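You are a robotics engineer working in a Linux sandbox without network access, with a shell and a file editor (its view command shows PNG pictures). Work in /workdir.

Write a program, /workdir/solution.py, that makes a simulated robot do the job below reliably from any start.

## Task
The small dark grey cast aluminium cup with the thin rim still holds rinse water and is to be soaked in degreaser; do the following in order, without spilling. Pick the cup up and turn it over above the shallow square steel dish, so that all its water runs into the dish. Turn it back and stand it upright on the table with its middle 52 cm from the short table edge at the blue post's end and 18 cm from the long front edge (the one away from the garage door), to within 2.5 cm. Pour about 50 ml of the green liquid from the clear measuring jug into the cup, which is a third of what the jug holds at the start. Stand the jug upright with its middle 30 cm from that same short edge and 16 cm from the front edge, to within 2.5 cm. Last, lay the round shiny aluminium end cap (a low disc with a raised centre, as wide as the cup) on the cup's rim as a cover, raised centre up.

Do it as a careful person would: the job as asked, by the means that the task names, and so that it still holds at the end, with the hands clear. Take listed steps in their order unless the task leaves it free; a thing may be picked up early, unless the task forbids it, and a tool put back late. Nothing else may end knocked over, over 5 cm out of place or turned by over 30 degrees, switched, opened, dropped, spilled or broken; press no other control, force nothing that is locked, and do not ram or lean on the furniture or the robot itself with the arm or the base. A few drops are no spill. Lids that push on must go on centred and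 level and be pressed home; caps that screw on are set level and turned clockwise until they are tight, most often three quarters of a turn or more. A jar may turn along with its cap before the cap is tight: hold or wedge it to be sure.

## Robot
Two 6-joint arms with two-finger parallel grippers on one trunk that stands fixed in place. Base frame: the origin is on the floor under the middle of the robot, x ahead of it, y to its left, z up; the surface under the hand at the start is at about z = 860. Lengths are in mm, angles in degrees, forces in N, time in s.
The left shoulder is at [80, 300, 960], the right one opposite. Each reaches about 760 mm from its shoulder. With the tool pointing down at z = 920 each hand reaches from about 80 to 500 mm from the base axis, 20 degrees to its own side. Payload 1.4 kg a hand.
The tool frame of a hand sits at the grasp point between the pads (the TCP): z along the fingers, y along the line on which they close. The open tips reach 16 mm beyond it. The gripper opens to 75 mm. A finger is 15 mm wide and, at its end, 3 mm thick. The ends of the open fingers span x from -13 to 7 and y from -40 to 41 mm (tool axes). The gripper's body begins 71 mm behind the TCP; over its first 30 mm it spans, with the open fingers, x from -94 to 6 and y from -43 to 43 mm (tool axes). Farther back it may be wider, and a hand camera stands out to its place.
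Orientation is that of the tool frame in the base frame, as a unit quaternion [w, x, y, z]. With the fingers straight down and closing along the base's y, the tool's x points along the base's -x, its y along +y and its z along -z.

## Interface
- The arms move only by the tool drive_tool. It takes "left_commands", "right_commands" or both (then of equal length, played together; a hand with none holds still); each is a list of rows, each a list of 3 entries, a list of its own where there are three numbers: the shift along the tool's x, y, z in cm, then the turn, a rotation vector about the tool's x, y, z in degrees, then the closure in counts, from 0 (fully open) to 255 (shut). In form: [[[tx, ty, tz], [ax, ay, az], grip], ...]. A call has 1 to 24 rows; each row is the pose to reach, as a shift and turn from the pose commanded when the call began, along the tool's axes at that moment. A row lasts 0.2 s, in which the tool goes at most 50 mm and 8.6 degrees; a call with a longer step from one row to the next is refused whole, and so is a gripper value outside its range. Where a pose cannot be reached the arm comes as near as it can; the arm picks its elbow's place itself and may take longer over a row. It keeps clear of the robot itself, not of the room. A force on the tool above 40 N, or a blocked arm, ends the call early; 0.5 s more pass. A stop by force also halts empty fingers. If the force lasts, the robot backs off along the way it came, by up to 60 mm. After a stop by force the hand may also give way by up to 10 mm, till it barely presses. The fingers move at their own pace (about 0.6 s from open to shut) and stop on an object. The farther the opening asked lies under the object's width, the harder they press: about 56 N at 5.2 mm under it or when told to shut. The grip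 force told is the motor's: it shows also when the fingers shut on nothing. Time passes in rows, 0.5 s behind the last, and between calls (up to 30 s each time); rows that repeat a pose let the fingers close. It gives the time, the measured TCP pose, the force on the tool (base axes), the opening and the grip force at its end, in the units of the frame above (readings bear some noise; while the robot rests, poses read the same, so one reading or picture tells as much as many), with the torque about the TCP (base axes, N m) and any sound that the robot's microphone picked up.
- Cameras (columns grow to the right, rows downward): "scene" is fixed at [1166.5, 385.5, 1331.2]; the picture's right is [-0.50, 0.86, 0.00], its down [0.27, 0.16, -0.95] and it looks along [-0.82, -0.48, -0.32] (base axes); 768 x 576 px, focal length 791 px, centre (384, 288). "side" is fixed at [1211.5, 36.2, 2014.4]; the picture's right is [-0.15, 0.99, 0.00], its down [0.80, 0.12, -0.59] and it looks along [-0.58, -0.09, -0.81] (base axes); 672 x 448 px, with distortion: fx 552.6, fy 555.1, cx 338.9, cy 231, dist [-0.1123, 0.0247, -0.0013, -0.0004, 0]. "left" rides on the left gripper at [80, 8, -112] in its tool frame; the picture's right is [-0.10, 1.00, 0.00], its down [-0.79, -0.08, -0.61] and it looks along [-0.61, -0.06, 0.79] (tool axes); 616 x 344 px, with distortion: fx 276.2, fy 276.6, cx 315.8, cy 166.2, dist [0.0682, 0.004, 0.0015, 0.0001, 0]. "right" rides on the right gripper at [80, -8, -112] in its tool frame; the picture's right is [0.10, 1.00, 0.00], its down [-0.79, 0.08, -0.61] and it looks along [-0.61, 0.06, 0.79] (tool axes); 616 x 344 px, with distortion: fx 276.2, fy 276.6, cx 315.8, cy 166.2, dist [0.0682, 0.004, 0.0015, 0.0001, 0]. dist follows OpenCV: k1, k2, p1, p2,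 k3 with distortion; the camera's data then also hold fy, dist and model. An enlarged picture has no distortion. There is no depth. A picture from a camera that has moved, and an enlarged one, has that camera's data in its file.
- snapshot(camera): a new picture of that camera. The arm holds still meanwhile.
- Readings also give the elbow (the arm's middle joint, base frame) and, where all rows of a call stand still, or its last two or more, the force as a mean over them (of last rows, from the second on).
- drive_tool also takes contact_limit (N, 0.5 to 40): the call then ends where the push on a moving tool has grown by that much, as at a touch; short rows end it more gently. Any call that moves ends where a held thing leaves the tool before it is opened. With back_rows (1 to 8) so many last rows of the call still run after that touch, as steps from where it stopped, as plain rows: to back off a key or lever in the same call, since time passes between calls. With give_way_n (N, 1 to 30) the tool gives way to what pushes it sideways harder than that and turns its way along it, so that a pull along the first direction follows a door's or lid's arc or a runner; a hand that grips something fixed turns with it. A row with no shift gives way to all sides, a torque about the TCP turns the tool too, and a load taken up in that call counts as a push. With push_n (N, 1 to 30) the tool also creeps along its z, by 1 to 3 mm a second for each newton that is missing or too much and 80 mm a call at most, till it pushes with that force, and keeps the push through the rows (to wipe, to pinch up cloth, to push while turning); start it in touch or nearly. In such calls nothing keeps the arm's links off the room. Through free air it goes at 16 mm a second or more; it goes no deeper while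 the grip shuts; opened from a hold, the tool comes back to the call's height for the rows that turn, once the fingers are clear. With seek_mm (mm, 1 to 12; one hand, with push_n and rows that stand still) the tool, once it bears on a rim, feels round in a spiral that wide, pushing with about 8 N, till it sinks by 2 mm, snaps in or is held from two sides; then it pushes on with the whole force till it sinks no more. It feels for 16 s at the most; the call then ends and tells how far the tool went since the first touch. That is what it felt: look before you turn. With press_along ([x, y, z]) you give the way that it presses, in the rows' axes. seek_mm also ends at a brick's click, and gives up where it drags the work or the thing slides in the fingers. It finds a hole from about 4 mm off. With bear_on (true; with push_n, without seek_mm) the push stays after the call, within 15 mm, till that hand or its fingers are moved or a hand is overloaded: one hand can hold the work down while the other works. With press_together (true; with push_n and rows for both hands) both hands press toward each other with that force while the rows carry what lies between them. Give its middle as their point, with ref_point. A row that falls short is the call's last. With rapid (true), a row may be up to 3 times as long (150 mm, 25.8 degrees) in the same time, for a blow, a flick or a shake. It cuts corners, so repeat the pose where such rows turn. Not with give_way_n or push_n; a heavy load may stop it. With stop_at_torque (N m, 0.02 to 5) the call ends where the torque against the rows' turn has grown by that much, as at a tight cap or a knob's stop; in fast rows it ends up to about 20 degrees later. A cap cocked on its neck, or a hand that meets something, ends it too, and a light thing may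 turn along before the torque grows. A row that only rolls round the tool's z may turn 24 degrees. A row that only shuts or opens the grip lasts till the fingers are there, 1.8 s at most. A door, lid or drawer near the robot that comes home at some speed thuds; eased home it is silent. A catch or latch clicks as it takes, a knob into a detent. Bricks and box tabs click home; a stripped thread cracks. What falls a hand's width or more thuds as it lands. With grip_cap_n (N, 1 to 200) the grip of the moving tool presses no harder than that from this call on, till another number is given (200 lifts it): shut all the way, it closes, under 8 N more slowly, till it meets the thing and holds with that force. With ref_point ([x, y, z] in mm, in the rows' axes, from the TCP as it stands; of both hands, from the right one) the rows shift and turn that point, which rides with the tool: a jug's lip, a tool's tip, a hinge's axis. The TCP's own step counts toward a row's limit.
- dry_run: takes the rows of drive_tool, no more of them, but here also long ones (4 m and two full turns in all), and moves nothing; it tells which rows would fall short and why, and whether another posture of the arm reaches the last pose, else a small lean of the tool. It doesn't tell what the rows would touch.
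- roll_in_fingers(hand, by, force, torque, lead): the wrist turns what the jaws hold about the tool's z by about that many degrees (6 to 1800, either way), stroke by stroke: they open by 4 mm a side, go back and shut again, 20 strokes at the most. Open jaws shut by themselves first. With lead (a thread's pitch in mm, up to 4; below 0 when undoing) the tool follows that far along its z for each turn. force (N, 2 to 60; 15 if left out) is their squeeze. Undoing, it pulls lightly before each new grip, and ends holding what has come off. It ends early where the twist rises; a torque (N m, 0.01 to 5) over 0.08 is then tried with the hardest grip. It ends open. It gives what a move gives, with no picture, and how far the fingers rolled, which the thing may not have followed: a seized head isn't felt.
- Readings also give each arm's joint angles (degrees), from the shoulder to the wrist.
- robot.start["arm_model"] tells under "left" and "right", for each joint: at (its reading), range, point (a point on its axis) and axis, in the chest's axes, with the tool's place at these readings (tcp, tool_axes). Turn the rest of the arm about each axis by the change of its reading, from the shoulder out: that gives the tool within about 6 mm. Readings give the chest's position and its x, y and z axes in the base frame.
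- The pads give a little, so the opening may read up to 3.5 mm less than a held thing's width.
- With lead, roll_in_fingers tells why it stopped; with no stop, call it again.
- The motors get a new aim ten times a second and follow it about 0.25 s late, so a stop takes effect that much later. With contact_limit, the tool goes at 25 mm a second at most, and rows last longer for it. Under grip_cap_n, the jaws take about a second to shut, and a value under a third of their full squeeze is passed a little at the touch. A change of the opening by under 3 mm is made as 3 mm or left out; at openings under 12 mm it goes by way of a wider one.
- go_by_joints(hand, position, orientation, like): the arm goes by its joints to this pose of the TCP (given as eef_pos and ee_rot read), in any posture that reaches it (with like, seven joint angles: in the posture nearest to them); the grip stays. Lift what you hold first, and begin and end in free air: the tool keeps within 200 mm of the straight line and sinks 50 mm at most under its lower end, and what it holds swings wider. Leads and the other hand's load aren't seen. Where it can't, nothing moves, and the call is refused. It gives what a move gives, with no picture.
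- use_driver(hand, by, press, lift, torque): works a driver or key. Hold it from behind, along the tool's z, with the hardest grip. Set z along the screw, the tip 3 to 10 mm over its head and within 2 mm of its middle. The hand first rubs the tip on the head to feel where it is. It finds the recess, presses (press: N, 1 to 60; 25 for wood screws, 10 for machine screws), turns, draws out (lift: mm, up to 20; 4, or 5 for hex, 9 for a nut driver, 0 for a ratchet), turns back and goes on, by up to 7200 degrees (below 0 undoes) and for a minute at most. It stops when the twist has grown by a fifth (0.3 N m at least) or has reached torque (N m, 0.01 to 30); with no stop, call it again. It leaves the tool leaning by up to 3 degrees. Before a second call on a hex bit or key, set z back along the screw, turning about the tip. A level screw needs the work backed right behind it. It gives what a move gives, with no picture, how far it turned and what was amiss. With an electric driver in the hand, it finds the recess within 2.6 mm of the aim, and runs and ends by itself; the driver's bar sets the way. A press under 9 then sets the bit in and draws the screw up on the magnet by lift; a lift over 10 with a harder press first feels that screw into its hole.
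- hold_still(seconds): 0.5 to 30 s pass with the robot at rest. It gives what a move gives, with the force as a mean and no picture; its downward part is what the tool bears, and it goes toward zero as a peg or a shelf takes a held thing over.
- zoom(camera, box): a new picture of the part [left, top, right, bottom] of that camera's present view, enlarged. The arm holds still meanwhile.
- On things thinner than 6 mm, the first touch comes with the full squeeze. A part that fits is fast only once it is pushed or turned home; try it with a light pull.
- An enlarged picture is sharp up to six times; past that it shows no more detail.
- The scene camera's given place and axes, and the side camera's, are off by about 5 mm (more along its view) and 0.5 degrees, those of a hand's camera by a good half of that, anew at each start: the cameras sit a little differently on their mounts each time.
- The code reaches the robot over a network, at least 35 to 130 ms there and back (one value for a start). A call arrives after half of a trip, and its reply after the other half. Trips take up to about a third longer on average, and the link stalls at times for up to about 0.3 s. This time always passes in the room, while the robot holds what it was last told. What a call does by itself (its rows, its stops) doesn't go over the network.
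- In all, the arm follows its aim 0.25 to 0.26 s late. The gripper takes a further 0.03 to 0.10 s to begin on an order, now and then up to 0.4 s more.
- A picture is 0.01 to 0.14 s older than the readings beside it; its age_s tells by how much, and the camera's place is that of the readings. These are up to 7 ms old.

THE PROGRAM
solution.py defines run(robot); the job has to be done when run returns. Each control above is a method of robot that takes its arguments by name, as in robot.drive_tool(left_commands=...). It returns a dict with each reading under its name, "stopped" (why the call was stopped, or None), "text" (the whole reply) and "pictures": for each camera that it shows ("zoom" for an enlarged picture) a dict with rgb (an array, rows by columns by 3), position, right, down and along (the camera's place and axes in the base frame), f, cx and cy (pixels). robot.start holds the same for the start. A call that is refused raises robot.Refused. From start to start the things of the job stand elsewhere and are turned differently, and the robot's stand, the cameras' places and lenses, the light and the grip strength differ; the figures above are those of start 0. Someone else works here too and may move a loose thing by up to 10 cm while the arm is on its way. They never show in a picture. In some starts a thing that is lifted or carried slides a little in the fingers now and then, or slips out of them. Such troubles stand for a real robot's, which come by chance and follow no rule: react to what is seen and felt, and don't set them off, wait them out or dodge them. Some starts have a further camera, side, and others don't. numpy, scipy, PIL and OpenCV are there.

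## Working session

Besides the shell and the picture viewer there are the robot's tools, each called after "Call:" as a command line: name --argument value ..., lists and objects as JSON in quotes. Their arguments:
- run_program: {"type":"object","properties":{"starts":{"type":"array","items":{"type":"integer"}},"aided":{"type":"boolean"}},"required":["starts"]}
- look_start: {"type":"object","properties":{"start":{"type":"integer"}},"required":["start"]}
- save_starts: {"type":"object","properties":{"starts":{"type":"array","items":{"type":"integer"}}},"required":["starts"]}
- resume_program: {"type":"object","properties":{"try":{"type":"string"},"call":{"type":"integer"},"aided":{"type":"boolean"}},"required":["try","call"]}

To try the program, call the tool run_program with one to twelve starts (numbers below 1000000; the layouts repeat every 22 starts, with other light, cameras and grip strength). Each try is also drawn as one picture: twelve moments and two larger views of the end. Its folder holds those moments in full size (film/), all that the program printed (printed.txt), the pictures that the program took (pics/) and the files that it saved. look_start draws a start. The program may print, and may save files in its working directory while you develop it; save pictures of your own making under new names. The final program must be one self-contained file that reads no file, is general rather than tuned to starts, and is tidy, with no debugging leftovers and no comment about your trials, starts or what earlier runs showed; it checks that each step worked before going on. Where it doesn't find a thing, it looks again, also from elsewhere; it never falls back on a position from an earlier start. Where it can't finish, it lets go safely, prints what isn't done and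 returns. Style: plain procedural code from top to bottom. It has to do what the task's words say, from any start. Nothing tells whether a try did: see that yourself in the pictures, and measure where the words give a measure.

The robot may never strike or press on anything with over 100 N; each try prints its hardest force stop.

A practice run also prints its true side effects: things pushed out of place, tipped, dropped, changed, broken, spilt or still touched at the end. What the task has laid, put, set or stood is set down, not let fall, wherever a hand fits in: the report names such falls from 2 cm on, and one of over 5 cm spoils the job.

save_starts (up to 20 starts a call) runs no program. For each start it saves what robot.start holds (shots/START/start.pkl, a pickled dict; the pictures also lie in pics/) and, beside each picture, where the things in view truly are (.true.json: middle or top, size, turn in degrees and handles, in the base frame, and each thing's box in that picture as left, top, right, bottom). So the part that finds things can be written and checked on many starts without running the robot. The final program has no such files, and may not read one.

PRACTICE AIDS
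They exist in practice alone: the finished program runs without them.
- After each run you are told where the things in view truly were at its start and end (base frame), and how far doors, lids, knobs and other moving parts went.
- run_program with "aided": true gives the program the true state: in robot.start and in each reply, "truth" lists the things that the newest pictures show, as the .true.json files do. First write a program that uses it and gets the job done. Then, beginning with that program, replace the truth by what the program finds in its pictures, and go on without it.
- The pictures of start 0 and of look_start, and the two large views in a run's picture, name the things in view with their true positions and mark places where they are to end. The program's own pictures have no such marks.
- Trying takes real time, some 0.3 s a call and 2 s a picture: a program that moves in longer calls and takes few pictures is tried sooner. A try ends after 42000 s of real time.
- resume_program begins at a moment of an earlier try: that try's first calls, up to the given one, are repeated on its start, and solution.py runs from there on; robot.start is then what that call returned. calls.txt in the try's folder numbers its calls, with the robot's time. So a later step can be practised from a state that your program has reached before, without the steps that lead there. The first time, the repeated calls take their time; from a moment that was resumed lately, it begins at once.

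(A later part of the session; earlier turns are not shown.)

```bash
cd /workdir/dev; cat src/30_see.py src/40_find.py
```

```text
# ---------------------------------------------------------------- pictures

def camera_pose(picture):
    axes = np.array([picture["right"], picture["down"], picture["along"]]).T
    return np.array(picture["position"], float), Rotation.from_matrix(axes).as_matrix()


def eye_pose(shot, errors=None):
    """The camera's true pose when the picture was taken."""
    errors = errors_of(shot["hand"]) if errors is None else errors
    mount = shifted(arms[shot["hand"]]["mount"], errors[..., 6:9])
    return compose(corrected(shot["hand"], shot["tool"], errors), mount)


def pixels(shot, points):
    """Where points given in the camera's frame show in the picture."""
    depth = np.maximum(points[..., 2], 1)
    x, y = points[..., 0] / depth, points[..., 1] / depth
    if "dist" in shot:
        k1, k2, p1, p2, k3 = shot["dist"]
        r2 = np.minimum(x * x + y * y, 4)
        gain = 1 + r2 * (k1 + r2 * (k2 + r2 * k3))
        x, y = (x * gain + 2 * p1 * x * y + p2 * (r2 + 2 * x * x),
                y * gain + 2 * p2 * x * y + p1 * (r2 + 2 * y * y))
    return np.stack([shot["cx"] + shot["f"] * x, shot["cy"] + shot.get("fy", shot["f"]) * y], -1)


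def project(shot, points):
    position, axes = eye_pose(shot)
    return pixels(shot, (points - position) @ axes)


def rays(shot, places):
    """Unit vectors, in the camera's frame, through places in the picture."""
    flat = (places - [shot["cx"], shot["cy"]]) / [shot["f"], shot.get("fy", shot["f"])]
    if "dist" in shot:
        flat = cv2.undistortPoints(flat[:, None], np.eye(3), np.asarray(shot["dist"], float))[:, 0]
    return unit(np.c_[flat, np.ones(len(flat))])


def sample(image, places):
    """An image's values at many places; zero outside it."""
    flat = np.clip(places - 0.5, -9, 9000).astype(np.float32).reshape(-1, places.shape[-2], 2)
    values = cv2.remap(image, flat[..., 0], flat[..., 1], cv2.INTER_LINEAR)
    return values.reshape(places.shape[:-1] + image.shape[2:])


def open_view(shot):
    """A mask that is 1 where neither hand hides the view."""
    position, axes = shifted(arms[shot["hand"]]["mount"], errors_of(shot["hand"])[6:9])
    pad = shot["opening"] / 2
    profile = [(16, -6, 4), (-15, -27, 9), (-36, -48, 16), (-58, -94, 27), (-72, -94, 27)]
    blocks = [[(x, y, z) for x in (-94, 12) for y in (-50, 50) for z in (-58, -100)]]
    for side in (-1, 1):
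        for pair in zip(profile, profile[1:]):
            blocks.append([(x, side * y, z) for z, back, thick in pair
                           for x in (back, 8) for y in (pad, pad + thick)])
    mask = np.ones(shot["rgb"].shape[:2], np.uint8)
    for block in blocks:
        corners = pixels(shot, (np.array(block, float) - position) @ axes)
        cv2.fillConvexPoly(mask, cv2.convexHull(corners.astype(np.int32)), 0)
    position, axes = eye_pose(shot)
    for centre, radius in zip((shot["other arm"][0] - position) @ axes, shot["other arm"][1]):
        if centre[2] > 0.5 * length(centre):
            place = np.clip(pixels(shot, centre), -9000, 9000).astype(int).tolist()
            cv2.circle(mask, place, int(radius * shot["f"] / centre[2]), 0, -1)
    for points in shot.get("screens", ()):
        cv2.fillConvexPoly(mask, cv2.convexHull(project(shot, points).astype(np.int32)), 0)
    size = 2 * int(shot["f"] / 90) + 1
    return cv2.erode(mask, np.ones((size, size), np.uint8)).astype(np.float32)


def shoot(hand, box=None):
    """A new picture from a hand camera, or an enlarged part of one."""
    if box is None:
        picture = link["robot"].snapshot(camera=hand)["pictures"][hand]
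    else:
        picture = link["robot"].zoom(camera=hand, box=box)["pictures"]["zoom"]
    tool = compose(camera_pose(picture), inverse(arms[hand]["mount"]))
    other = arm_balls(OTHER[hand], true_pose(OTHER[hand]), opening(OTHER[hand]))
    return {**picture, "hand": hand, "tool": tool, "opening": opening(hand), "other arm": other, "fields": {}}


def enlarge(shot, points, margin):
    """An enlarged picture of some points, or the picture itself if they are out of view."""
    places, size = project(shot, points), shot["rgb"].shape[1::-1]
    extra = margin * shot["f"] / length(points.mean(0) - eye_pose(shot)[0])
    low, high = np.clip(places.min(0) - extra, 0, size), np.clip(places.max(0) + extra, 0, size)
    if (high - low).min() < 20:
        return shot
    return shoot(shot["hand"], [int(value) for value in (*low, *high)])


def edge_field(shot, blur, masked=True):
    """Per pixel: the doubled direction of the edge times its strength, the strength, the mask."""
    if (blur, masked) not in shot["fields"]:
        image = cv2.GaussianBlur(np.log(shot["rgb"].astype(np.float32) + 30), (0, 0), blur)
        gx, gy = cv2.Sobel(image, -1, 1, 0) * blur / 8, cv2.Sobel(image, -1, 0, 1) * blur / 8
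        a, b = (gx * gx - gy * gy).mean(2), 2 * (gx * gy).mean(2)
        power = np.hypot(a, b) + 1e-12
        mask = open_view(shot) if masked else np.ones_like(power)
        strength = mask * np.sqrt(power) / (np.sqrt(power) + 0.012) * power / (power + 9e-6)
        field = np.dstack([strength * a / power, strength * b / power, strength, mask])
        shot["fields"][blur, masked] = field.astype(np.float32)
    return shot["fields"][blur, masked]


def support(shot, outline, pose, blur, masked=True):
    """How well an outline lies on edges, at poses in the camera's frame; also how much is in view."""
    turned = np.swapaxes(pose[1], -1, -2)
    points = pose[0][..., None, :] + outline[:, :3] @ turned
    places = pixels(shot, points)
    along = unit(pixels(shot, points + outline[:, 3:] @ turned) - places)
    a, b, strength, seen = np.moveaxis(sample(edge_field(shot, blur, masked), places), -1, 0)
    u, v = along[..., 0], along[..., 1]
    agreement = np.maximum(-(a * (u * u - v * v) + 2 * b * u * v) / (strength + 1e-6), 0)
    return (strength * (agreement ** 4 - 0.19) / 0.81).mean(-1), seen.mean(-1)


def maximise(score, doubt, tries, rounds=12):
    """Cross-entropy search round zero. The score is told whether the search is still coarse."""
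    random = np.random.default_rng(0)
    centre = best = np.zeros(len(doubt))
    spread = np.diag(np.asarray(doubt, float) ** 2)
    for step in range(rounds):
        samples = random.multivariate_normal(centre, spread, tries, method="eigh", check_valid="ignore")
        samples[0] = best
        elite = samples[np.argsort(-score(samples, centre, step < rounds // 3))[:max(12, tries // 14)]]
        best, centre = elite[0], elite[:4].mean(0)
        spread = 0.2 * spread + 0.8 * (elite - centre).T @ (elite - centre) / len(elite)
    return best


def fit(shot, shape, pose, doubt, tries=1000, masked=True, pivot=(0, 0, 0)):
    """Fit an outline near a pose, with so much doubt in its shift (base axes) and turn (own axes).

    Gives the pose, the support of the part in view and the share that is in view.
    """
    eye = eye_pose(shot)
    fine = 1.2 if shot["f"] > 400 else 0.8

    def moved(change):
        axes = pose[1] @ turn(change[..., 3:])
        return pose[0] + change[..., :3] + (pose[1] - axes) @ pivot, axes

    def judge(change, centre, blur):
        outline = shape(compose(inverse(moved(centre)), eye)[0])
        total, seen = support(shot, outline, compose(inverse(eye), moved(change)), blur, masked)
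        return total / (seen + 0.05) * 1.05, seen

    def score(change, centre, coarse):
        value, seen = judge(change, centre, 2.5 * fine if coarse else fine)
        return value * np.sqrt(seen) - 0.004 * ((change / np.maximum(doubt, 1e-6)) ** 2).sum(-1)

    best = maximise(score, doubt, tries)
    value, seen = judge(best[None], best, fine)
    return moved(best), value[0], seen[0]


# ---------------------------------------------------------------- outlines
# An outline is a list of points with their tangents, as seen from an eye in the thing's frame.

def curve(points):
    return np.c_[points, unit(np.gradient(points, axis=0))]


def stroke(start, end, count):
    return curve(np.linspace(start, end, count))


def ring(eye, radius, height, count, first=-180, last=180):
    """Part of a level circle; its angles count from the side that faces the eye."""
    angles = azimuth_of(eye) + first + (np.arange(count) + 0.5) * (last - first) / count
    return np.c_[radius * level(angles) + height * Z, level(angles + 90)]


def flanks(eye, low, high, count):
    """The two side lines of a cone between two (radius, height) pairs."""
    radius = low[0] + (high[0] - low[0]) * (eye[2] - low[1]) / (high[1] - low[1])
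    half = np.degrees(np.arccos(np.clip(radius / length(eye[:2]), -1, 1)))
    sides = level(azimuth_of(eye) + np.array([half, -half]))
    return np.vstack([stroke(low[0] * s + low[1] * Z, high[0] * s + high[1] * Z, count) for s in sides])


def cup_outline(eye):
    elevation = np.degrees(np.arctan2(eye[2] - 5, length(eye[:2])))
    lean = np.radians(np.clip(elevation, 0, 90))
    heel = (31, 10) if 7 * np.sin(lean) > 10 * np.cos(lean) else (24, 0.3)
    sides = [flanks(eye, (31, 12), (31, 54), 12), ring(eye, *heel, 10, -55, 55)]
    if eye[2] < 60:
        return np.vstack(sides + [ring(eye, 31, 54.7, 22, -75, 75)])
    return np.vstack(sides + [ring(eye, 31, 54.7, 36), ring(eye, 28, 55, 36)])


def cap_outline(eye):
    return np.vstack([ring(eye, 31, 1, 28, -88, 88), ring(eye, 30.8, 4.3, 4, 90, 115),
                      ring(eye, 30.8, 4.3, 4, -115, -90), ring(eye, 22.6, 8.1, 18, -85, 85),
                      ring(eye, 20.7, 14.9, 18, 100, 260), ring(eye, 21, 12.9, 10, -85, 85),
                      flanks(eye, (22.6, 9), (22.6, 12), 3)])


def dish_outline(eye):
    side = np.vstack([stroke([59, -46, 12], [59, 46, 12], 14),
                      curve([47, 47, 12] + 12 * level(np.array([20.0, 45, 70])))])
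    return np.vstack([np.c_[side[:, :3] @ quarter, side[:, 3:] @ quarter]
                      for quarter in about(Z, [0, 90, 180, 270])])


def handle_outline(eye):
    bend = np.radians(np.linspace(15, 90, 6))
    spine = curve(np.vstack([np.linspace([-93.7, 0, 36], [-96.8, 0, 113], 16),
                             np.c_[-76.8 - 20 * np.cos(bend), 0 * bend, 113 + 20 * np.sin(bend)],
                             [[-66, 0, 133]]]))
    normal = np.cross(spine[:, 3:], spine[:, :3] - eye)
    flat = np.cross(spine[:, 3:], Y)
    u, v = 5.6 * (normal * flat).sum(1)[:, None], 11 * normal[:, 1:2]
    side = np.c_[(5.6 * u * flat + 11 * v * Y) / np.hypot(u, v), 0 * flat]
    return np.vstack([spine + side, spine - side])


def jug_outline(eye):
    angles = np.arange(-180.0, 180, 6)
    rim = curve((59.6 + 10.5 * np.exp(-(angles / 20) ** 2))[:, None] * level(angles) + 145 * Z)
    marks = [curve((50.6 + 0.0685 * z) * level(np.linspace(70, 84 - 8 * (step % 2), 3 - step % 2)) + (z + side) * Z)
             for step, z in enumerate(SCALE_MARKS) for side in (-0.9, 0.9)]
    walls = [flanks(eye, (50.9, 5), (57.75, 105), 20), flanks(eye, (48.5, 5), (55.35, 105), 10),
             ring(eye, 50.6, 0.5, 20, -80, 80), ring(eye, 48.6, 3.6, 12, -75, 75)]
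    return JUG_SHRINK * np.vstack(marks + walls + [rim, handle_outline(eye)])


def finger_outline(eye):
    lines = [((7, 40.9, 14), (7.1, 45.6, -12), 10), ((-4.4, 37.5, 14), (-31.6, 37.5, -22), 10),
             ((5.5, 37.5, 16), (-3.4, 37.5, 16), 4), ((7, 38.5, 16), (7, 40.5, 16), 3)]
    return np.vstack([stroke(np.multiply(start, [1, side, 1]), np.multiply(end, [1, side, 1]), count)
                      for start, end, count in lines for side in (-1, 1)])


OUTLINES = {"cup": cup_outline, "cap": cap_outline, "dish": dish_outline, "jug": jug_outline}


# ---------------------------------------------------------------- learning the arms' errors

def learn(rows, surprise, noise):
    """Kalman update: rows @ (change of the unknowns) = surprise, with that noise covariance."""
    cov = belief["cov"]
    gain = cov @ rows.T @ np.linalg.inv(rows @ cov @ rows.T + noise)
    cov = cov - gain @ rows @ cov
    belief.update(mean=belief["mean"] + gain @ surprise, cov=(cov + cov.T) / 2)


def loosen(hand, doubt):
    belief["cov"][SLOTS[hand], SLOTS[hand]] += np.diag(np.asarray(doubt, float) ** 2)


def sensitivity(shot, point):
    """How a point that rides with the camera shifts, and the camera turns, with each unknown."""
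    errors = errors_of(shot["hand"])
    eye, nudged = eye_pose(shot), eye_pose(shot, errors + 0.1 * np.eye(12))
    rows = np.zeros((6, len(belief["mean"])))
    rows[:3, SLOTS[shot["hand"]]] = (nudged[0] + nudged[1] @ (eye[1].T @ (point - eye[0])) - point).T
    rows[3:, SLOTS[shot["hand"]]] = turn_vector(nudged[1] @ eye[1].T).T
    return rows[:3] / 0.1, rows[3:] / 0.1


def straight_lines(shot):
    """Per straight edge in view: the normal of its plane of sight, its middle ray, its length."""
    grey = cv2.cvtColor(shot["rgb"], cv2.COLOR_RGB2GRAY)
    found = cv2.createLineSegmentDetector(cv2.LSD_REFINE_STD, 0.8).detect(grey)[0]
    ends = np.zeros((0, 2, 2)) if found is None else found.reshape(-1, 2, 2).astype(float) + 0.5
    sizes = length(ends[:, 1] - ends[:, 0])
    if (sizes > 15).sum() < 4:
        return np.zeros((0, 3)), np.zeros((0, 3)), np.zeros(0)
    kept = (sizes > 15) & (sample(open_view(shot), ends.mean(1)) > 0.5)
    first, second = rays(shot, ends[:, 0])[kept], rays(shot, ends[:, 1])[kept]
    return unit(np.cross(first, second)), unit(first + second), sizes[kept]


def line_doubt(sizes):
    return np.hypot(np.radians(0.25), 0.5 / sizes * np.sqrt(20 / sizes))


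def square_up_roughly(shots):
    """Find the turn of the camera that makes most lines in like views run along the room's axes."""
    steps = np.arange(-7, 7.1, 0.7)
    swings = np.stack(np.meshgrid(steps, steps, steps), -1).reshape(-1, 3)
    votes = -((swings / 3) ** 2).sum(1)
    for shot in shots:
        normals, _, sizes = straight_lines(shot)
        tool = corrected(shot["hand"], shot["tool"], errors_of(shot["hand"]))[1]
        miss = np.abs(tool @ turn(swings) @ tool.T @ eye_pose(shot)[1] @ normals.T).min(1)
        votes += np.exp(-0.5 * (miss / np.hypot(line_doubt(sizes), 0.01)) ** 2) @ np.sqrt(sizes)
    learn(sensitivity(shots[-1], shots[-1]["tool"][0])[1], tool @ swings[votes.argmax()], 0.4 * np.eye(3))


def square_up(shot):
    """Refine the arm's errors from the lines that run along the room's axes."""
    loosen(shot["hand"], ARM_DRIFT)
    normals, middles, sizes = straight_lines(shot)
    axes = eye_pose(shot)[1]
    rows = sensitivity(shot, shot["tool"][0])[1]
    prior = np.linalg.inv(rows @ belief["cov"] @ rows.T + 0.1 * np.eye(3))
    swing = np.zeros(3)
    for width in (5, 4, 3, 2, 2, 1.5, 1.5, 1.5):
        turned = (turn(swing) @ axes).T
        nearest = np.eye(3)[np.abs(normals @ turned).argmin(1)]
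        miss = (normals @ turned * nearest).sum(1)
        doubt = line_doubt(sizes) * np.sqrt(1 - np.minimum((middles @ turned * nearest).sum(1) ** 2, 0.8))
        weight = 1 / doubt ** 2 / (1 + (miss / (width * doubt)) ** 2) ** 2
        slope = np.radians(np.cross(normals @ turned, nearest))
        evidence = (slope.T * weight) @ slope
        pull = (slope.T * weight) @ (slope @ swing - miss)
        swing = np.linalg.solve(evidence + prior, pull)
    noise = np.linalg.inv(evidence + 1e-3 * np.eye(3))
    learn(rows, noise @ pull, 2 * noise + 0.02 * np.eye(3))


def look(hand):
    shot = shoot(hand)
    square_up(shot)
    return shot


def learn_mount(shots):
    """Find where the camera sits on its mount from where the open fingers show."""
    hand = shots[0]["hand"]
    steady = np.median([shot["rgb"] for shot in shots], axis=0).astype(np.uint8)
    shot = dict(shots[0], rgb=steady, fields={})
    tool = corrected(hand, shot["tool"], errors_of(hand))
    expected = shifted(tool, tool[1] @ FINGER_BIAS)
    pose, quality, _ = fit(shot, finger_outline, expected, [4, 4, 4, 0, 0, 0], 1500, masked=False)
    if quality > 0.5:
        rows = np.zeros((3, len(belief["mean"])))
        rows[:, SLOTS[hand]] = np.eye(12)[6:9]
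        learn(rows, tool[1].T @ (expected[0] - pose[0]), np.eye(3))


def forget(name, foot):
    """Start a thing's place anew: it is about there, but not tied to anything else."""
    slot = SLOTS[name]
    belief["cov"][slot, :] = belief["cov"][:, slot] = 0
    belief["cov"][slot, slot] = 100.0 ** 2 * np.eye(2)
    belief["mean"][slot] = foot[:2]


def learn_place(name, shot, pose):
    """Take in a sighting of a thing that stands on the table."""
    sight = pose[0] - eye_pose(shot)[0]
    noise = (0.3 + 0.004 * length(sight)) ** 2 * np.eye(3) + 0.012 ** 2 * np.outer(sight, sight)
    rows = sensitivity(shot, pose[0])[0]
    rows[:2, SLOTS[name]] = -np.eye(2)
    surprise = foot_of(name) - pose[0]
    if name not in headings or surprise @ np.linalg.solve(rows @ belief["cov"] @ rows.T + noise, surprise) > 16:
        forget(name, pose[0])
    learn(rows, foot_of(name) - pose[0], noise)
    headings[name] = azimuth_of(pose[1][:, 0])


# ---------------------------------------------------------------- finding things

def greenness(shot):
    if "green" not in shot["fields"]:
        image = np.log(cv2.GaussianBlur(shot["rgb"].astype(np.float32), (0, 0), 1) + 12)
        tint = image[..., 1:2] - image[..., ::2]
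        red, blue = np.moveaxis(tint - np.median(tint, axis=(0, 1)), -1, 0)
        shot["fields"]["green"] = np.minimum(0.7 * red + 0.3 * blue, blue + 0.15)
    return shot["fields"]["green"]


def find_corner(shots):
    """Find the table's front edge together with the short edge at which it ends on the left."""
    def edge_support(start, end, shifts):
        outline = stroke(start, end, int(length(end - start) / 4))
        total, seen = np.sum([support(shot, outline, compose(inverse(eye_pose(shot)), (shifts, np.eye(3))), 0.8)
                              for shot in shots], axis=0)
        return total / (seen + 0.3)

    fronts = np.arange(200.0, 700)[:, None] * X + TABLE * Z
    marks, best = edge_support(-400 * Y, 400 * Y, fronts), (1.0, None)
    for _ in range(4):
        front = fronts[marks.argmax()]
        corners = front + np.arange(200.0, 900)[:, None] * Y
        ends = (marks.max() + edge_support(5 * X, 250 * X, corners)
                + edge_support(-80 * Y, 0 * Y, corners) - edge_support(0 * Y, 80 * Y, corners))
        if ends.max() > best[0]:
            best = ends.max(), corners[ends.argmax()]
        marks[length(fronts - front) < 15] = -1
    if best[1] is not None:
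        forget("corner", best[1])
    return best[1] is not None


def learn_edge(shot, across, along):
    """Take in where one of the two table edges shows in a picture."""
    eye = eye_pose(shot)
    points = foot_of("corner") + np.arange(0.0, 1000, 4)[:, None] * along
    points = points[(sample(open_view(shot), project(shot, points)) > 0.5) & (length(points - eye[0]) < 550)]
    if len(points) < 25:
        return
    shifts = np.arange(-25, 25, 0.5)[:, None] * across
    marks = support(shot, np.c_[points, 0 * points + along], compose(inverse(eye), (shifts, np.eye(3))), 0.8)[0]
    if marks.max() < 0.35:
        return
    normal = unit(np.cross(points.mean(0) - eye[0], along))
    row = normal @ sensitivity(shot, points.mean(0))[0]
    row[SLOTS["corner"]] = -normal[:2]
    learn(row[None], [-normal @ shifts[marks.argmax()]], 4.0 ** 2 * np.eye(1))


def likeness(shot, name, feet, heading):
    """How much a picture looks as if the thing stood at each of many places; how much is in view."""
    eye = eye_pose(shot)
    if name == "jug":
        circles = np.vstack([radius * level(np.arange(0.0, 360, 20)) for radius in (20, 42, 75)])
        places = project(shot, feet[:, None] + circles + 12 * Z)
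        seen = sample(open_view(shot), places).reshape(-1, 3, 18)
        green = (seen * sample(greenness(shot), places).reshape(-1, 3, 18)).sum(2) / (seen.sum(2) + 1e-6)
        share = seen.mean(2).min(1)
        return share * np.minimum(4 * (green[:, :2].mean(1) - green[:, 2]), 1), share
    facing = np.full(len(feet), heading) if name == "dish" else azimuth_of(eye[0] - feet)
    outline = OUTLINES[name](np.array([1.2, 0, 1]) * (eye[0][2] - TABLE))
    return support(shot, outline, compose(inverse(eye), (feet, about(Z, facing))), 1.2)


def candidates(shots, name):
    """The likeliest poses of a thing on the front part of the table, best first."""
    step, slip = (7.0, 3) if name in ("dish", "jug") else (3.5, 5)
    grid = np.meshgrid(np.arange(20, 340, step), np.arange(-1050, -20, step), [0])
    feet, found, poses = foot_of("corner") + np.stack(grid, -1).reshape(-1, 3), [], []
    in_view = [(sample(open_view(shot), project(shot, feet)[:, None])[:, 0] > 0.5)
               & (length(feet - eye_pose(shot)[0]) < 750) for shot in shots]
    for heading in np.arange(0.0, 90, 7.5) if name == "dish" else [90.0]:
        sums = np.zeros((2, len(feet)))
        for shot, near in zip(shots, in_view):
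            marks = np.zeros((2, len(feet)))
            if near.any():
                marks[:, near] = likeness(shot, name, feet[near], heading)
            marks = marks.reshape(2, *grid[0].shape[:2])
            sums += (0.8 * maximum_filter(marks, (1, slip, slip)) + 0.2 * marks).reshape(2, -1)
        found.append(np.c_[sums[0] / (sums[1] + 0.5), feet, np.full(len(feet), heading)])
    found = np.vstack(found)
    for other in headings:
        found = found[length(found[:, 1:4] - foot_of(other)) > 50]
    for _ in range(4):
        best = found[found[:, 0].argmax()]
        poses.append((best[1:4], about(Z, best[4])))
        found = found[length(found[:, 1:4] - best[1:4]) > 40]
    return poses


def watch(hand, point, facing=None, elevation=45, distance=340, floor=180, keep_off=None):
    """Bring a hand to where its camera sees a point, as nearly as possible from the wished side."""
    facing = bearing(hand, point) if facing is None else facing
    choices = (range(-40, 41, 10), (-18, -11, -5, 0, 5), (0, 50, 100, 170, 250), range(-80, 81, 20), (-28, 0, 28))
    changes = np.stack(np.meshgrid(*choices), -1).reshape(-1, 5)
    azimuth, elevation, distance, spin, aside = (changes + [facing, elevation, distance, 0.0, 0]).T
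    line = tool_axes(azimuth, 90 - elevation)
    axes = line @ about(Z, spin) @ about(X, aside) @ about(Y, 19)
    tools = point - distance[:, None] * line[..., 2] - axes @ arms[hand]["mount"][0], axes
    room = np.min([joints_for(hand, tools)[1], hand_gap(hand, tools, opening(hand)) - 20,
                   tools[0][:, 2] - TABLE - floor, foot_of("corner")[0] + 240 - tools[0][:, 0]], axis=0)
    if keep_off:
        room = np.minimum(room, gap_to_balls(*arm_balls(hand, tools, opening(hand)), keep_off) - 25)
    cost = np.abs(changes) @ [0.2, 0, 0.04, 0.03, 0.15] + 0.06 * changes[:, 1] ** 2
    best = (8 * np.minimum(room, 6) - cost).argmax()
    if room[best] < 0:
        raise Trouble(f"the {hand} camera has no clear view")
    travel(hand, (tools[0][best], axes[best]))


def jug_heading(shot, foot):
    """The heading at which the jug's handle and spout lie best on edges."""
    eye = eye_pose(shot)
    poses = [(foot, axes) for axes in about(Z, np.arange(0.0, 360, 2))]
    marks = [support(shot, jug_outline(compose(inverse(pose), eye)[0]), compose(inverse(eye), pose), 1.5)[0]
             for pose in poses]
    return poses[int(np.argmax(marks))][1]


def sight(hand, name, expected=None, doubt=5.0):
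    """Look closely at a thing that should be standing at about that pose, and learn its place."""
    pose = expected or pose_of(name)
    close = enlarge(look(hand), hull_points(name, pose), 8 + 2 * doubt)
    close["screens"] = [hull_points(arm["load"][0], held_pose(side)) for side, arm in arms.items()
                        if arm["load"] and arm["load"][0] != "jug"]
    if name == "jug" and expected:
        foot = fit(close, jug_outline, pose, [doubt, doubt, 2, 0, 0, 0], 1000)[0][0]
        pose, doubt = (foot, jug_heading(close, foot)), 3
    spin = 4 if name in ("dish", "jug") else 0
    pose, quality, seen = fit(close, OUTLINES[name], pose, [doubt, doubt, 3, 0, 0, spin], 1000)
    if quality < GOOD_FIT[name] or seen < 0.3:
        return False
    learn_place(name, close, pose)
    return True


def tour(hand, views):
    shots = []
    for view in views:
        travel(hand, polar_pose(hand, *view))
        shots.append(shoot(hand))
    return shots


def search(hand, name, shots=()):
    """Look closely at the likeliest places for a thing, and from other views if it is not there."""
    headings.pop(name, None)
    for views in (VIEWS[hand], MORE_VIEWS):
        shots = shots or tour(hand, views)
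        for pose in candidates(shots, name):
            watch(hand, pose[0])
            if sight(hand, name, pose, 8):
                return
        shots = ()
    raise Trouble(f"the {name} cannot be found")


def confirm(hand, name):
    """Check from above that a thing stands at its known place, and search for it if not."""
    if name in headings:
        watch(hand, foot_of(name))
        if sight(hand, name) or sight(hand, name, pose_of(name), 15):
            return
    search(hand, name)


def survey():
    """Learn the arms' errors, the table's edges and the places of all things."""
    shots = {}
    for hand in HANDS:
        rise(hand)
    for hand in HANDS:
        shots[hand] = tour(hand, VIEWS[hand])
        square_up_roughly(shots[hand])
        learn_mount(shots[hand])
        for shot in shots[hand]:
            square_up(shot)
    shots = shots["left"] + shots["right"]
    if not find_corner(shots):
        shots += tour("left", MORE_VIEWS)
        if not find_corner(shots):
            raise Trouble("the table's corner cannot be found")
    for shot in shots:
        learn_edge(shot, X, -Y)
        learn_edge(shot, Y, X)
    for name, hand in WATCHER.items():
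        search(hand, name, shots)
        if hand == "left":
            park(hand)
```

```bash
cd /workdir/dev; cat src/50_hold.py src/60_pour.py src/70_job.py
```

```text
# ---------------------------------------------------------------- picking up and setting down

def held_pose(hand):
    return compose(true_pose(hand), arms[hand]["load"][1])


def holding(hand, pose):
    """The tool's pose that brings the held thing to a pose."""
    return compose(pose, inverse(arms[hand]["load"][1]))


def in_fingers(hand):
    least, most = HELD[arms[hand]["load"][0]]
    return least < opening(hand) < most


def check_seat(hand):
    """Measure how the held thing sits in the fingers; the other hand's camera sees the jug."""
    name = arms[hand]["load"][0]
    if not in_fingers(hand):
        raise Trouble(f"the {name} is not between the fingers")
    shot = look(OTHER[hand] if name == "jug" else hand)
    close = enlarge(shot, hull_points(name, held_pose(hand)), 12)
    first, doubt = arms[hand]["first seat"], np.array(SEAT_DOUBT[name])
    firm = fit(close, OUTLINES[name], compose(true_pose(hand), first), doubt, 2000, pivot=inverse(first)[0])
    slid = fit(close, OUTLINES[name], held_pose(hand), 3 * doubt, 2000, pivot=inverse(first)[0])
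    pose, quality, seen = slid if slid[1] > 1.12 * firm[1] else firm
    if quality < GOOD_FIT[name] or seen < 0.3:
        return False
    arms[hand]["load"] = name, compose(inverse(true_pose(hand)), pose)
    return True


def grasp_on(name, pitch):
    """The tool's pose in the thing's own frame when it grips it."""
    axes = tool_axes(-90 if name == "jug" else 0, pitch)
    if name == "cap":
        return np.array([2.0, 0, -2]) - apply(axes, [7, 0, 16]), axes
    return np.broadcast_to([-95.0, -4, 72] if name == "jug" else [0, 0, 38.0], axes.shape[:-1]), axes


def ease(hand, pose, width, skip=(), backs=(0, 40, 80, 120)):
    """How much room the hand has on its straight way to a pose, in the joints and on the table."""
    poses = [shifted(pose, 8 * Z - back * pose[1][..., 2]) for back in backs]
    return np.min([np.minimum(2 * joints_for(hand, each)[1], hand_gap(hand, each, width, skip))
                   for each in poses], axis=0)


def plan_grasp(hand, name, destination):
    """The best pitch and heading for gripping a thing that has to go to that destination."""
    pitches = np.array(PITCHES[name], float)[:, None]
    sides = np.arange(-45.0, 46, 5)
    grasp = grasp_on(name, pitches + 0 * sides)
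    facing = bearing(hand, foot_of(name)) + sides if name != "jug" else headings[name] + 0 * sides
    room = ease(hand, compose((foot_of(name), about(Z, facing)), grasp), WIDE[name], (name,))
    facing_there = bearing(hand, destination) + sides + (90 if name == "jug" else 0)
    there = compose((destination, about(Z, facing_there)), grasp)
    room = np.minimum(room, ease(hand, there, WIDE[name], (name, "cup"), (0, 40)).max(1)[:, None])
    merit = np.minimum(room, 14) - 0.05 * np.abs(sides) - 0.1 * np.abs(pitches - pitches[0])
    row, column = np.unravel_index(merit.argmax(), merit.shape)
    if room[row, column] < -3:
        raise Trouble(f"there is no room to grip the {name}")
    return pitches[row, 0], facing[column]


def pick_up(hand, name, destination):
    pitch, facing = plan_grasp(hand, name, destination)
    grasp = grasp_on(name, pitch)
    set_grip(hand, WIDE[name])
    for back in (120, 55, 0):
        upright = about(Z, headings[name] if name == "jug" else facing)
        tool = compose((foot_of(name), upright), grasp)
        pose = shifted(tool, 5 * Z * (name == "cap") - back * tool[1][:, 2])
        if back == 120:
            travel(hand, pose)
        else:
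            go_straight(hand, pose, 0.5)
        settle(hand)
        if (back or name != "jug") and not sight(hand, name):
            raise Trouble(f"the {name} is not where it was")
    if name == "cap":
        go_straight(hand, compose((foot_of(name), upright), grasp), 0.1)
    set_grip(hand, 0)
    arms[hand]["first seat"] = compose(inverse(true_pose(hand)), (foot_of(name), upright))
    arms[hand]["load"] = name, arms[hand]["first seat"]
    if not in_fingers(hand):
        raise Trouble(f"the fingers have missed the {name}")
    if name != "jug" and check_seat(hand):
        arms[hand]["first seat"] = arms[hand]["load"][1]
    go_straight(hand, shifted(aimed_pose(hand), 22 * Z), 0.2)
    loosen(hand, LOAD_DOUBT[name] * np.array([0, 0.3, 0.3, 1, 1, 1, 0, 0, 0, 0, 0, 0]))
    settle(hand)
    if not in_fingers(hand) or name != "jug" and not check_seat(hand):
        raise Trouble(f"the {name} has not come up with the fingers")


def plan_landing(hand, foot, skip=()):
    """The axes with which the held thing is best set down there."""
    name = arms[hand]["load"][0]
    sides = np.arange(-45.0, 46, 5)
    facing = sides + (headings[name] if name == "jug" else bearing(hand, foot))
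    room = ease(hand, holding(hand, (foot, about(Z, facing))), WIDE[name], skip, (0, 40, 80))
    return about(Z, facing[(np.minimum(room, 14) - 0.05 * np.abs(sides)).argmax()])


def let_go(hand):
    name, pose = arms[hand]["load"][0], held_pose(hand)
    arms[hand]["load"] = None
    set_grip(hand, min(opening(hand) + 5, 75))
    set_grip(hand, WIDE[name])
    forget(name, pose[0])
    headings[name] = azimuth_of(pose[1][:, 0])
    back_off(hand)


def back_off(hand):
    tool = aimed_pose(hand)
    go_straight(hand, shifted(tool, 4 * Z - 60 * tool[1][:, 2]), 0.4)


def set_down(hand, foot):
    name = arms[hand]["load"][0]
    upright = plan_landing(hand, foot)
    travel(hand, holding(hand, (foot + 25 * Z, upright)), CARRY_PACE)
    if name == "jug":
        watch(OTHER[hand], foot + 80 * Z, 95, 35, 400, keep_off=room_taken(hand, true_pose(hand)))
    for height in (25, 10):
        go_straight(hand, holding(hand, (foot + height * Z, upright)), 0.2)
        settle(hand)
        check_seat(hand)
    go_straight(hand, holding(hand, (foot - 3 * Z, upright)), 0.08)
    relax(hand)
    let_go(hand)


# ---------------------------------------------------------------- pouring
# A way of tipping is a dict: the rim point, the direction, and the rim point's place at each tilt.

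def tipped(lip, place, direction, tilt):
    """The pose of a vessel tipped towards a direction, with a point of its rim held at a place."""
    axes = turn(level(direction + 90) * np.asarray(tilt)[..., None]) @ about(Z, direction - azimuth_of(lip))
    return place - apply(axes, lip), axes


def lowest_way(hand, lip, direction, tilts, spots, heights):
    """The way on which the lip stays lowest over the spots, for as many tilts as the arm has room."""
    name = arms[hand]["load"][0]
    vessel = tipped(lip, spots[:, None] + heights[:, None] * Z, direction, tilts[:, None] + 0 * heights)
    tool, points = holding(hand, vessel), hull_points(name, vessel)
    spare = joints_for(hand, tool)[1]
    margin = np.interp(tilts, [30, 55], [14, 5])[:, None]
    free = ((spare > 4) & (hand_gap(hand, tool, opening(hand)) > margin + 2)
            & (gap_to_things(points, 0) > margin) & (points[..., 2].min(-1) > TABLE + 13))
    count = int(np.cumprod(free.any(1)).sum())
    lowest = free.argmax(1)[:count]
    return {"lip": lip, "direction": direction, "tilts": tilts[:count],
            "places": spots[:count] + heights[lowest, None] * Z, "spare": spare[np.arange(count), lowest]}


def plan_emptying(hand):
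    """The way on which the cup turns farthest, low over the dish."""
    def merit(way):
        return 4 * len(way["tilts"]) - 0.4 * way["places"][8:21, 2].mean()

    tilts = np.arange(0.0, 141, 5)
    ways = [lowest_way(hand, 30 * level(side) + HEIGHT["cup"] * Z, bearing(hand, foot_of("dish")) + swing,
                       tilts, foot_of("dish") + 0 * tilts[:, None], np.arange(26.0, 170, 4))
            for side in (-30.0, -40, -50, -60) for swing in (-65, -75, -85, -95, -105)]
    ways = [way for way in ways if 110 in way["tilts"]]
    if not ways:
        raise Trouble("the cup cannot be turned over above the dish")
    return max(ways, key=merit)


def plan_pouring(hand, directions):
    """The way on which the jug starts beside the cup and its spout comes low over it."""
    def merit(way):
        heights = way["places"][:, 2]
        return min(way["spare"].min(), 20) - heights[-4:].mean() - 0.3 * heights.mean() - 0.15 * way["direction"]

    tilts = np.arange(0.0, 86, 5)
    short = np.interp(tilts, [0, 45], [42, 12])[:, None]
    ways = [lowest_way(hand, SPOUT, direction, tilts, foot_of("cup") - short * level(direction),
                       np.arange(62.0, 240, 2)) for direction in directions]
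    ways = [way for way in ways if 80 in way["tilts"]]
    if not ways:
        raise Trouble("the jug cannot be brought over the cup")
    return max(ways, key=merit)


def tipping(hand, way, first, last):
    """The tool's poses on a way of tipping, from one tilt to another."""
    angles = np.linspace(first, last, 2 + int(abs(last - first) / 2))
    places = np.array([np.interp(angles, way["tilts"], values) for values in way["places"].T]).T
    return holding(hand, tipped(way["lip"], places, way["direction"], angles))


def tipped_pose(hand, way, tilt):
    position, axes = tipping(hand, way, tilt, tilt)
    return position[0], axes[0]


def tip(hand, way, tilt, pace):
    """Tip the held vessel along its way, from its present tilt."""
    now = tilt_of(compose(aimed_pose(hand), arms[hand]["load"][1])[1])
    arms[hand]["way"] = way
    poses = tipping(hand, way, now, tilt)
    fade = np.linspace(1, 0, len(poses[0]))[:, None]
    start = aimed_pose(hand)
    swing = turn_vector(start[1] @ poses[1][0].T)
    follow(hand, (poses[0] + fade * (start[0] - poses[0][0]), turn(fade * swing) @ poses[1]), pace)


def right_again(hand):
    """Turn a tipped vessel upright."""
    way = arms[hand].pop("way")
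    if tilt_of(held_pose(hand)[1]) > 50:
        tip(hand, way, 45, 0.35)
    tip(hand, way, 0, 0.5)
    arms[hand].pop("way")
    settle(hand)


# ---------------------------------------------------------------- the job

def goal_of(name):
    return foot_of("corner") + [GOALS[name][0], -GOALS[name][1] + 7 * (name == "jug"), 0]


def review(first=()):
    """Check where all things stand, as someone may have moved them."""
    for name in sorted(WATCHER, key=lambda name: name in first):
        confirm(WATCHER[name], name)
        if WATCHER[name] == "left":
            park("left")


def empty_cup():
    pick_up("right", "cup", goal_of("cup"))
    way = plan_emptying("right")
    travel("right", tipped_pose("right", way, 0), CARRY_PACE)
    settle("right")
    watch("left", foot_of("dish"))
    if not (sight("left", "dish") and check_seat("right")):
        raise Trouble("the cup is not seen above the dish")
    way = plan_emptying("right")
    tip("right", way, 30, 0.3)
    settle("right")
    for tilt in (40, 50, 60, 70, 80, 90, 100, way["tilts"][-1]):
        take_up_slack("right", 0.6)
        tip("right", way, tilt, 0.1 if tilt <= 100 else 0.3)
    link["robot"].hold_still(seconds=3)
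    right_again("right")
    park("left")


def stand(name):
    """Stand a thing at its goal, unless it is there already."""
    hand = CARRIER[name]
    if arms[hand]["load"] is None:
        if length(foot_of(name) - goal_of(name)) < 13:
            return
        pick_up(hand, name, goal_of(name))
    set_down(hand, goal_of(name))
    park(OTHER[hand])
    confirm(hand, name)
    park(hand)
    if length(foot_of(name) - goal_of(name)) > 13:
        raise Trouble(f"the {name} does not stand at its goal")


def dose():
    review(["jug"])
    stand("cup")
    park("right")
    pick_up("left", "jug", goal_of("jug"))
    way = plan_pouring("left", bearing("left", foot_of("cup")) + np.arange(40.0, 121, 10))
    travel("left", tipped_pose("left", way, 0), CARRY_PACE)
    settle("left")
    swept = room_taken("left", tuple(part[::6] for part in tipping("left", way, 0, 80)))
    watch("right", foot_of("cup") + 55 * Z, way["direction"] + 70, 48, 300, 100, swept)
    if not sight("right", "cup"):
        raise Trouble("the cup is not where it was")
    for tilt in (0, 35, 52, 60, 60):
        tip("left", way, tilt, 0.4 if tilt < 40 else 0.15)
        settle("left")
        if not check_seat("left"):
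            raise Trouble("the jug is not seen beside the cup")
        way = plan_pouring("left", [way["direction"]])
    pour(way)
    right_again("left")


def cover_cup():
    review(["cap"])
    stand("cup")
    stand("jug")
    pick_up("right", "cap", foot_of("cup") + HEIGHT["cup"] * Z)
    upright = plan_landing("right", foot_of("cup") + HEIGHT["cup"] * Z, ("cup",))
    travel("right", holding("right", (foot_of("cup") + 85 * Z, upright)), CARRY_PACE)
    for height in (85, 65):
        go_straight("right", holding("right", (foot_of("cup") + height * Z, upright)), 0.2)
        settle("right")
        if not (check_seat("right") and sight("right", "cup")):
            raise Trouble("the cap is not seen above the cup")
    go_straight("right", holding("right", (foot_of("cup") + 52 * Z, upright)), 0.08)
    progress["cap raised"] = HEIGHT["cup"]
    let_go("right")
    watch("right", foot_of("cap"))
    if not sight("right", "cap"):
        raise Trouble("the cap is not seen on the cup")
    park("right")
```

```bash
cd /workdir/dev; cat hooks.py x5.py build.sh ed.py; cat t_lev.py t_sv.py show.py
```

```text
# ======== development hooks
import pickle, copy
LOG=[]; TRUTH={}
NAMES=dict(cup='cast filter bowl',dish='square weighing dish',jug='measuring jug',cap='round bearing end cap',tab='table front strip')
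class Tap:
    def __init__(s,robot): s.robot=robot; s.start=robot.start; s.Refused=robot.Refused; s.n=0; s.see(robot.start)
    def see(s,r):
        for t in r.get('truth') or []: TRUTH[t['name']]=t
    def __getattr__(s,k):
        def call(**kw):
            r=getattr(s.robot,k)(**kw); s.n+=1; s.see(r)
            if r.get('heard'): say('heard',r['heard'])
            if r.get('stopped'): say('stopped',r['stopped'])
            return r
        return call
OUT=open('dev.txt','w')
def say(*a):
    f=lambda v: str(np.round(v,1).tolist()) if isinstance(v,np.ndarray) else f'{v:.2f}' if isinstance(v,(float,np.floating)) else str(v)
    print(f"[{link['robot'].n} {link['readings'].get('time_s')}]",*map(f,a),file=OUT,flush=True)
def tpose(n):
    t=TRUTH[NAMES[n]]; p=np.array(t['centre'],float); p[2]-=HEIGHT[n]/2; yaw=t['yaw']+(180 if n=='jug' else 0)
    if n=='jug': p+=15*level(float(yaw))
    return p,about(Z,yaw)
def snap_state(): return copy.deepcopy(dict(arms=arms,belief=belief,headings=headings,progress=progress,truth=TRUTH,readings={k:v for k,v in link['readings'].items() if k not in('pictures','text','truth','arm_model')}))
_shoot=shoot
def shoot(hand,box=None):
    k=_shoot(hand,box); import sys
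    LOG.append(dict(shot={a:b for a,b in k.items() if a!='fields'},box=box,state=snap_state(),call=link['robot'].n,tag='/'.join(sys._getframe(i).f_code.co_name for i in (3,2,1))))
    k['index']=len(LOG)-1
    return k
_fit=fit
def fit(shot,shape,pose,doubt,*a,**kw):
    r=_fit(shot,shape,pose,doubt,*a,**kw)
    if 'index' in shot: LOG[shot['index']].setdefault('fits',[]).append((shape.__name__,compose(inverse(eye_pose(shot)),r[0]),r[1],r[2]))
    say(' fit',shot.get('index'),shape.__name__[:-8],'at',r[0][0],'moved',r[0][0]-pose[0],turn_vector(r[0][1]@pose[1].T),'q',r[1],'seen',r[2])
    return r
def extra(cam,centre,radius,tag):
    pics=link['robot'].start['pictures']
    if cam not in pics: return
    c=pics[cam]; P,R=camera_pose(c); v=(centre-P)@R; uv=pixels(c,v); s=radius*c['f']/v[2]; size=c['rgb'].shape[1::-1]
    lo,hi=np.clip(uv-s,0,size),np.clip(uv+s,0,size)
    if (hi-lo).min()<12: return
    p=link['robot'].zoom(camera=cam,box=[int(x) for x in (*lo,*hi)])['pictures']['zoom']
    LOG.append(dict(shot=p,box=1,state=snap_state(),call=link['robot'].n,tag=tag+cam))
def status(hand,tag=''):
    r=link['readings']; a=aimed_pose(hand); t=true_pose(hand)
    say(tag,hand,'tcp',t[0],'err',t[0]-a[0],turn_vector(t[1]@a[1].T),'slack',arms[hand]['slack'],'F',r[hand+'_contact_force'],'T',r[hand+'_ft_torque'],'open',opening(hand),r[hand+'_finger_force'])
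    if arms[hand]['load']:
        n,seat=arms[hand]['load']; p=compose(t,seat); say('     ',n,'est',p[0],'tilt',tilt_of(p[1]),'truth',{k:v for k,v in TRUTH.get(NAMES[n],{}).items() if k not in('name','size')},'est centre',p[0]+p[1]@[-15*(n=='jug'),0,HEIGHT[n]/2])
def dump(): pickle.dump(dict(log=LOG,start=link['robot'].start,truth=TRUTH),open('log.pkl','wb'))
def revive(robot,run,index):
    D=pickle.load(open(f'/workdir/runs/{run}/log.pkl','rb')); st=D['log'][index]['state']
    t=Tap(robot); t.start=D['start']; t.n=D['log'][index]['call']; link.update(robot=t,readings=st['readings'])
    arms.update(st['arms']); belief.update(st['belief']); headings.update(st['headings']); progress.update(st['progress']); TRUTH.update(st['truth'])
def tr(n):
    t=TRUTH[NAMES[n]]; say('   true',n,*[t.get(k) for k in('centre','yaw','tilt','handles')])
def tsurvey(hands=HANDS):
    for h in HANDS: rise(h)
    for n in SOLIDS:
        if NAMES[n] not in TRUTH: link['robot'].snapshot(camera='right')
        p,R=tpose(n); forget(n,p); headings[n]=azimuth_of(R[:,0])
    t=TRUTH[NAMES['tab']]['top']; forget('corner',np.array([t[0]-135,t[1]+790]))
    for h in hands:
        shots=[]
        for v in [(0,320,250,30),(32,350,250,30),(0,220,200,14)]:
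            travel(h,polar_pose(h,*v)); shots.append(shoot(h))
        square_up_roughly(shots); learn_mount(shots)
        for k in shots: square_up(k)
        say(h,errors_of(h))
def inhand(h,n,tag):
    link['robot'].snapshot(camera=h)
    t=TRUTH[NAMES[n]]; p,R=true_pose(h); est=compose((p,R),arms[h]['load'][1]) if arms[h]['load'] else None
    say(tag,'open',opening(h),'tilt',t.get('tilt'),'est',tilt_of(est[1]) if est else '', 'centre in tool',R.T@(np.array(t['centre'])-p),'handle',R.T@(np.array(t['handles'][0])-p) if 'handles' in t else '','z',t['centre'][2],'yaw',t['yaw'])

def report():
    say('corner',foot_of('corner')[:2]-(np.array(TRUTH[NAMES['tab']]['top'][:2])+[-135,790]),*[f"{n} {(foot_of(n)-tpose(n)[0])[:2].round(1)}" for n in headings])
_tip=tip
def tip(h,way,t,pace):
    _tip(h,way,t,pace)
    if h=='right' and t in (60,90): extra('scene',foot_of('dish')+40*Z,110,'empty')
    status(h,f'tilt {t}')
def pour(way):
    shot=look('right'); say('way',way['direction'],way['places'][:,2]-TABLE,'eye',eye_pose(shot)[0]-foot_of('cup'))
    for t in [63,65,66,67,68,69,70,71,72,73,74,74.5]:
        take_up_slack('left',0.5); tip('left',way,t,0.05)
        link['robot'].hold_still(seconds=1.5); enlarge(shot,hull_points('cup',pose_of('cup')),6)
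        if t in (68,73): extra('scene',foot_of('cup')+60*Z,90,'pour')
def run(robot):
    set_up(Tap(robot))
    try:
        survey(); report(); empty_cup(); stand('cup'); report(); dose(); enlarge(look('right'),hull_points('cup',pose_of('cup')),6); stand('jug'); report(); cover_cup(); report()
        extra('scene',foot_of('jug')+30*Z,80,'jug'); extra('scene',foot_of('cup')+30*Z,80,'cup')
    except Trouble as e: say('TROUBLE',e); print(e)
    finally: dump()
#!/bin/sh
# usage: build.sh [dev tail files...]  -> /workdir/solution.py ; /tmp/lib/sol.py (importable)
cd /workdir/dev; mkdir -p /tmp/lib
cat src/*.py > /tmp/lib/sol.py
cat src/*.py "$@" > /workdir/solution.py
python -m py_compile /workdir/solution.py && echo built $(wc -l < /workdir/solution.py) lines
def sub(f,a,b,n=1):
    f=f if '.' in f else __import__('glob').glob(f'/workdir/dev/src/{f}*')[0]
    s=open(f).read(); assert s.count(a)==n,(f,a,s.count(a)); open(f,'w').write(s.replace(a,b))
def func(f,name,new):
    """replace a top-level function (or delete it with '')"""
    import re
    f=f if '.' in f else __import__('glob').glob(f'/workdir/dev/src/{f}*')[0]
    s=open(f).read(); a=s.index(f'def {name}('); m=re.search(r'\n\n\n(?=\S)',s[a:]); b=a+m.end() if m else len(s)
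    new=new.strip('\n'); open(f,'w').write(s[:a]+(new+('\n\n\n' if m else '\n') if new else '')+s[b:])
from show import *
ims=[]; cache={}
for a in sys.argv[1:]:
    run,i=a.split(':'); L=cache.setdefault(run,None) or loadlog(run)['log']; cache[run]=L
    k=restore(L[int(i)]); pose,q,seen=fit(k,cup_outline,pose_of('cup'),[2,2,2,0,0,0])
    far=azimuth_of(pose[0]-eye_pose(k)[0]); zs=np.arange(4,54,0.5); A=far+np.arange(-60,61,1.0)
    W=sample(cv2.GaussianBlur(k['rgb'].astype(np.float32),(0,0),1),project(k,pose[0]+28*level(A)+zs[:,None,None]*Z))
    im=cv2.resize((255*np.clip(W/W[60:].mean()*0.35,0,1)[::-1]).astype(np.uint8),(242,300),interpolation=cv2.INTER_NEAREST)
    m=np.median(np.log(W+8)[:,20:-20],axis=1); pl=np.full((300,130,3),255,np.uint8)
    for z in range(10,51,10): cv2.line(pl,(0,int((54-z)*6)),(130,int((54-z)*6)),(200,200,200),1); cv2.putText(pl,str(z),(0,int((54-z)*6)),0,0.4,(0,0,0))
    for v,c in ((m[:,1]-m[:,0],(0,160,0)),(m[:,2]-m[:,0],(0,0,255)),(m[:,1]/2,(0,0,0))):
        cv2.polylines(pl,[np.c_[50+250*(v-v[80:92].mean()),(54-zs)*6].astype(np.int32)],False,c,1)
    im=np.hstack([im,pl]); t=f'{run[:3]}.{run[9:]}:{i} q{q:.2f}'
    if hasattr(sol,'liquid_level'): t+=f' z{liquid_level(k,pose[0]):.1f}'
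    cv2.putText(im,t,(2,14),0,0.5,(255,255,0),1); ims.append(im)
while len(ims)%5: ims.append(ims[0]*0)
cv2.imwrite('/tmp/a.png',np.vstack([np.hstack(ims[i:i+5]) for i in range(0,len(ims),5)])[...,::-1])
"""offline survey replay on logged runs"""
from show import *
for run in sys.argv[1:]:
    D=loadlog(run); L=D['log']; T=D['truth']
    T=L[8]['state']['truth'] if len(L[8]['state']['truth'])>4 else T
    shots=[restore(L[i]) for i in range(8)]; set_up(Fake(D['start']))
    for h,ks in (('left',shots[:4]),('right',shots[4:])):
        square_up_roughly(ks); learn_mount(ks); [square_up(k) for k in ks]
    ok=find_corner(shots); o=f"{run} c0 {(foot_of('corner')[:2]-tcorner(T)).round()}"
    for k in shots: learn_edge(k,X,-Y); learn_edge(k,Y,X)
    o+=f" c1 {(foot_of('corner')[:2]-tcorner(T)).round()}"
    for n in WATCHER:
        tp=tpose(T,n); c=candidates(shots,n); r=[i for i,p in enumerate(c) if length(p[0]-tp[0])<30]
        o+=f" | {n} #{r[0]} {(c[r[0]][0]-tp[0])[:2].round()}" if r else f' | {n} MISS'
        if r: forget(n,c[r[0]][0]); headings[n]=0
    print(o)
"""show.py RUN [ncols width sel...] : list or tile logged pictures with their fits"""
from off import *
def restore(e):
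    st=e['state']; arms.clear(); arms.update(st['arms']); belief.update(st['belief']); headings.clear(); headings.update(st['headings']); link['readings']=st['readings']; progress.clear(); progress.update(st.get('progress',{}))
    return {'other arm':(np.zeros((0,3)),np.zeros(0)),**e['shot'],'fields':{}}
def loadlog(run): return pickle.load(open(f'/workdir/runs/{run}/log.pkl','rb'))
if __name__=='__main__':
    L=loadlog(sys.argv[1])['log']
    if len(sys.argv)==2: print(' '.join(f"{i}:{e['tag']}" for i,e in enumerate(L))); sys.exit()
    ims=[]
    for a in sys.argv[4:]:
        run,_,a=a.rpartition(':'); LL=loadlog(run)['log'] if run else L
        for i,e in enumerate(LL):
            if a==str(i) or (not a[0].isdigit() and a in e['tag']) or ('-' in a and a[0].isdigit() and int(a.split('-')[0])<=i<=int(a.split('-')[1])):
                k=restore(e); im=k['rgb'].copy()
                if 'hand' in k:
                    im=drawn(k,[(getattr(sol,f[0]),compose(eye_pose(k),f[1])) for f in e.get('fits',[]) if hasattr(sol,f[0])])[::-1,::-1].copy()
                cv2.putText(im,f"{i} {e['tag'][-28:]}",(4,18),0,0.6,(255,0,0),2); ims.append(im)
    tile(ims,int(sys.argv[2]),'/tmp/a.png',int(sys.argv[3]))
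```

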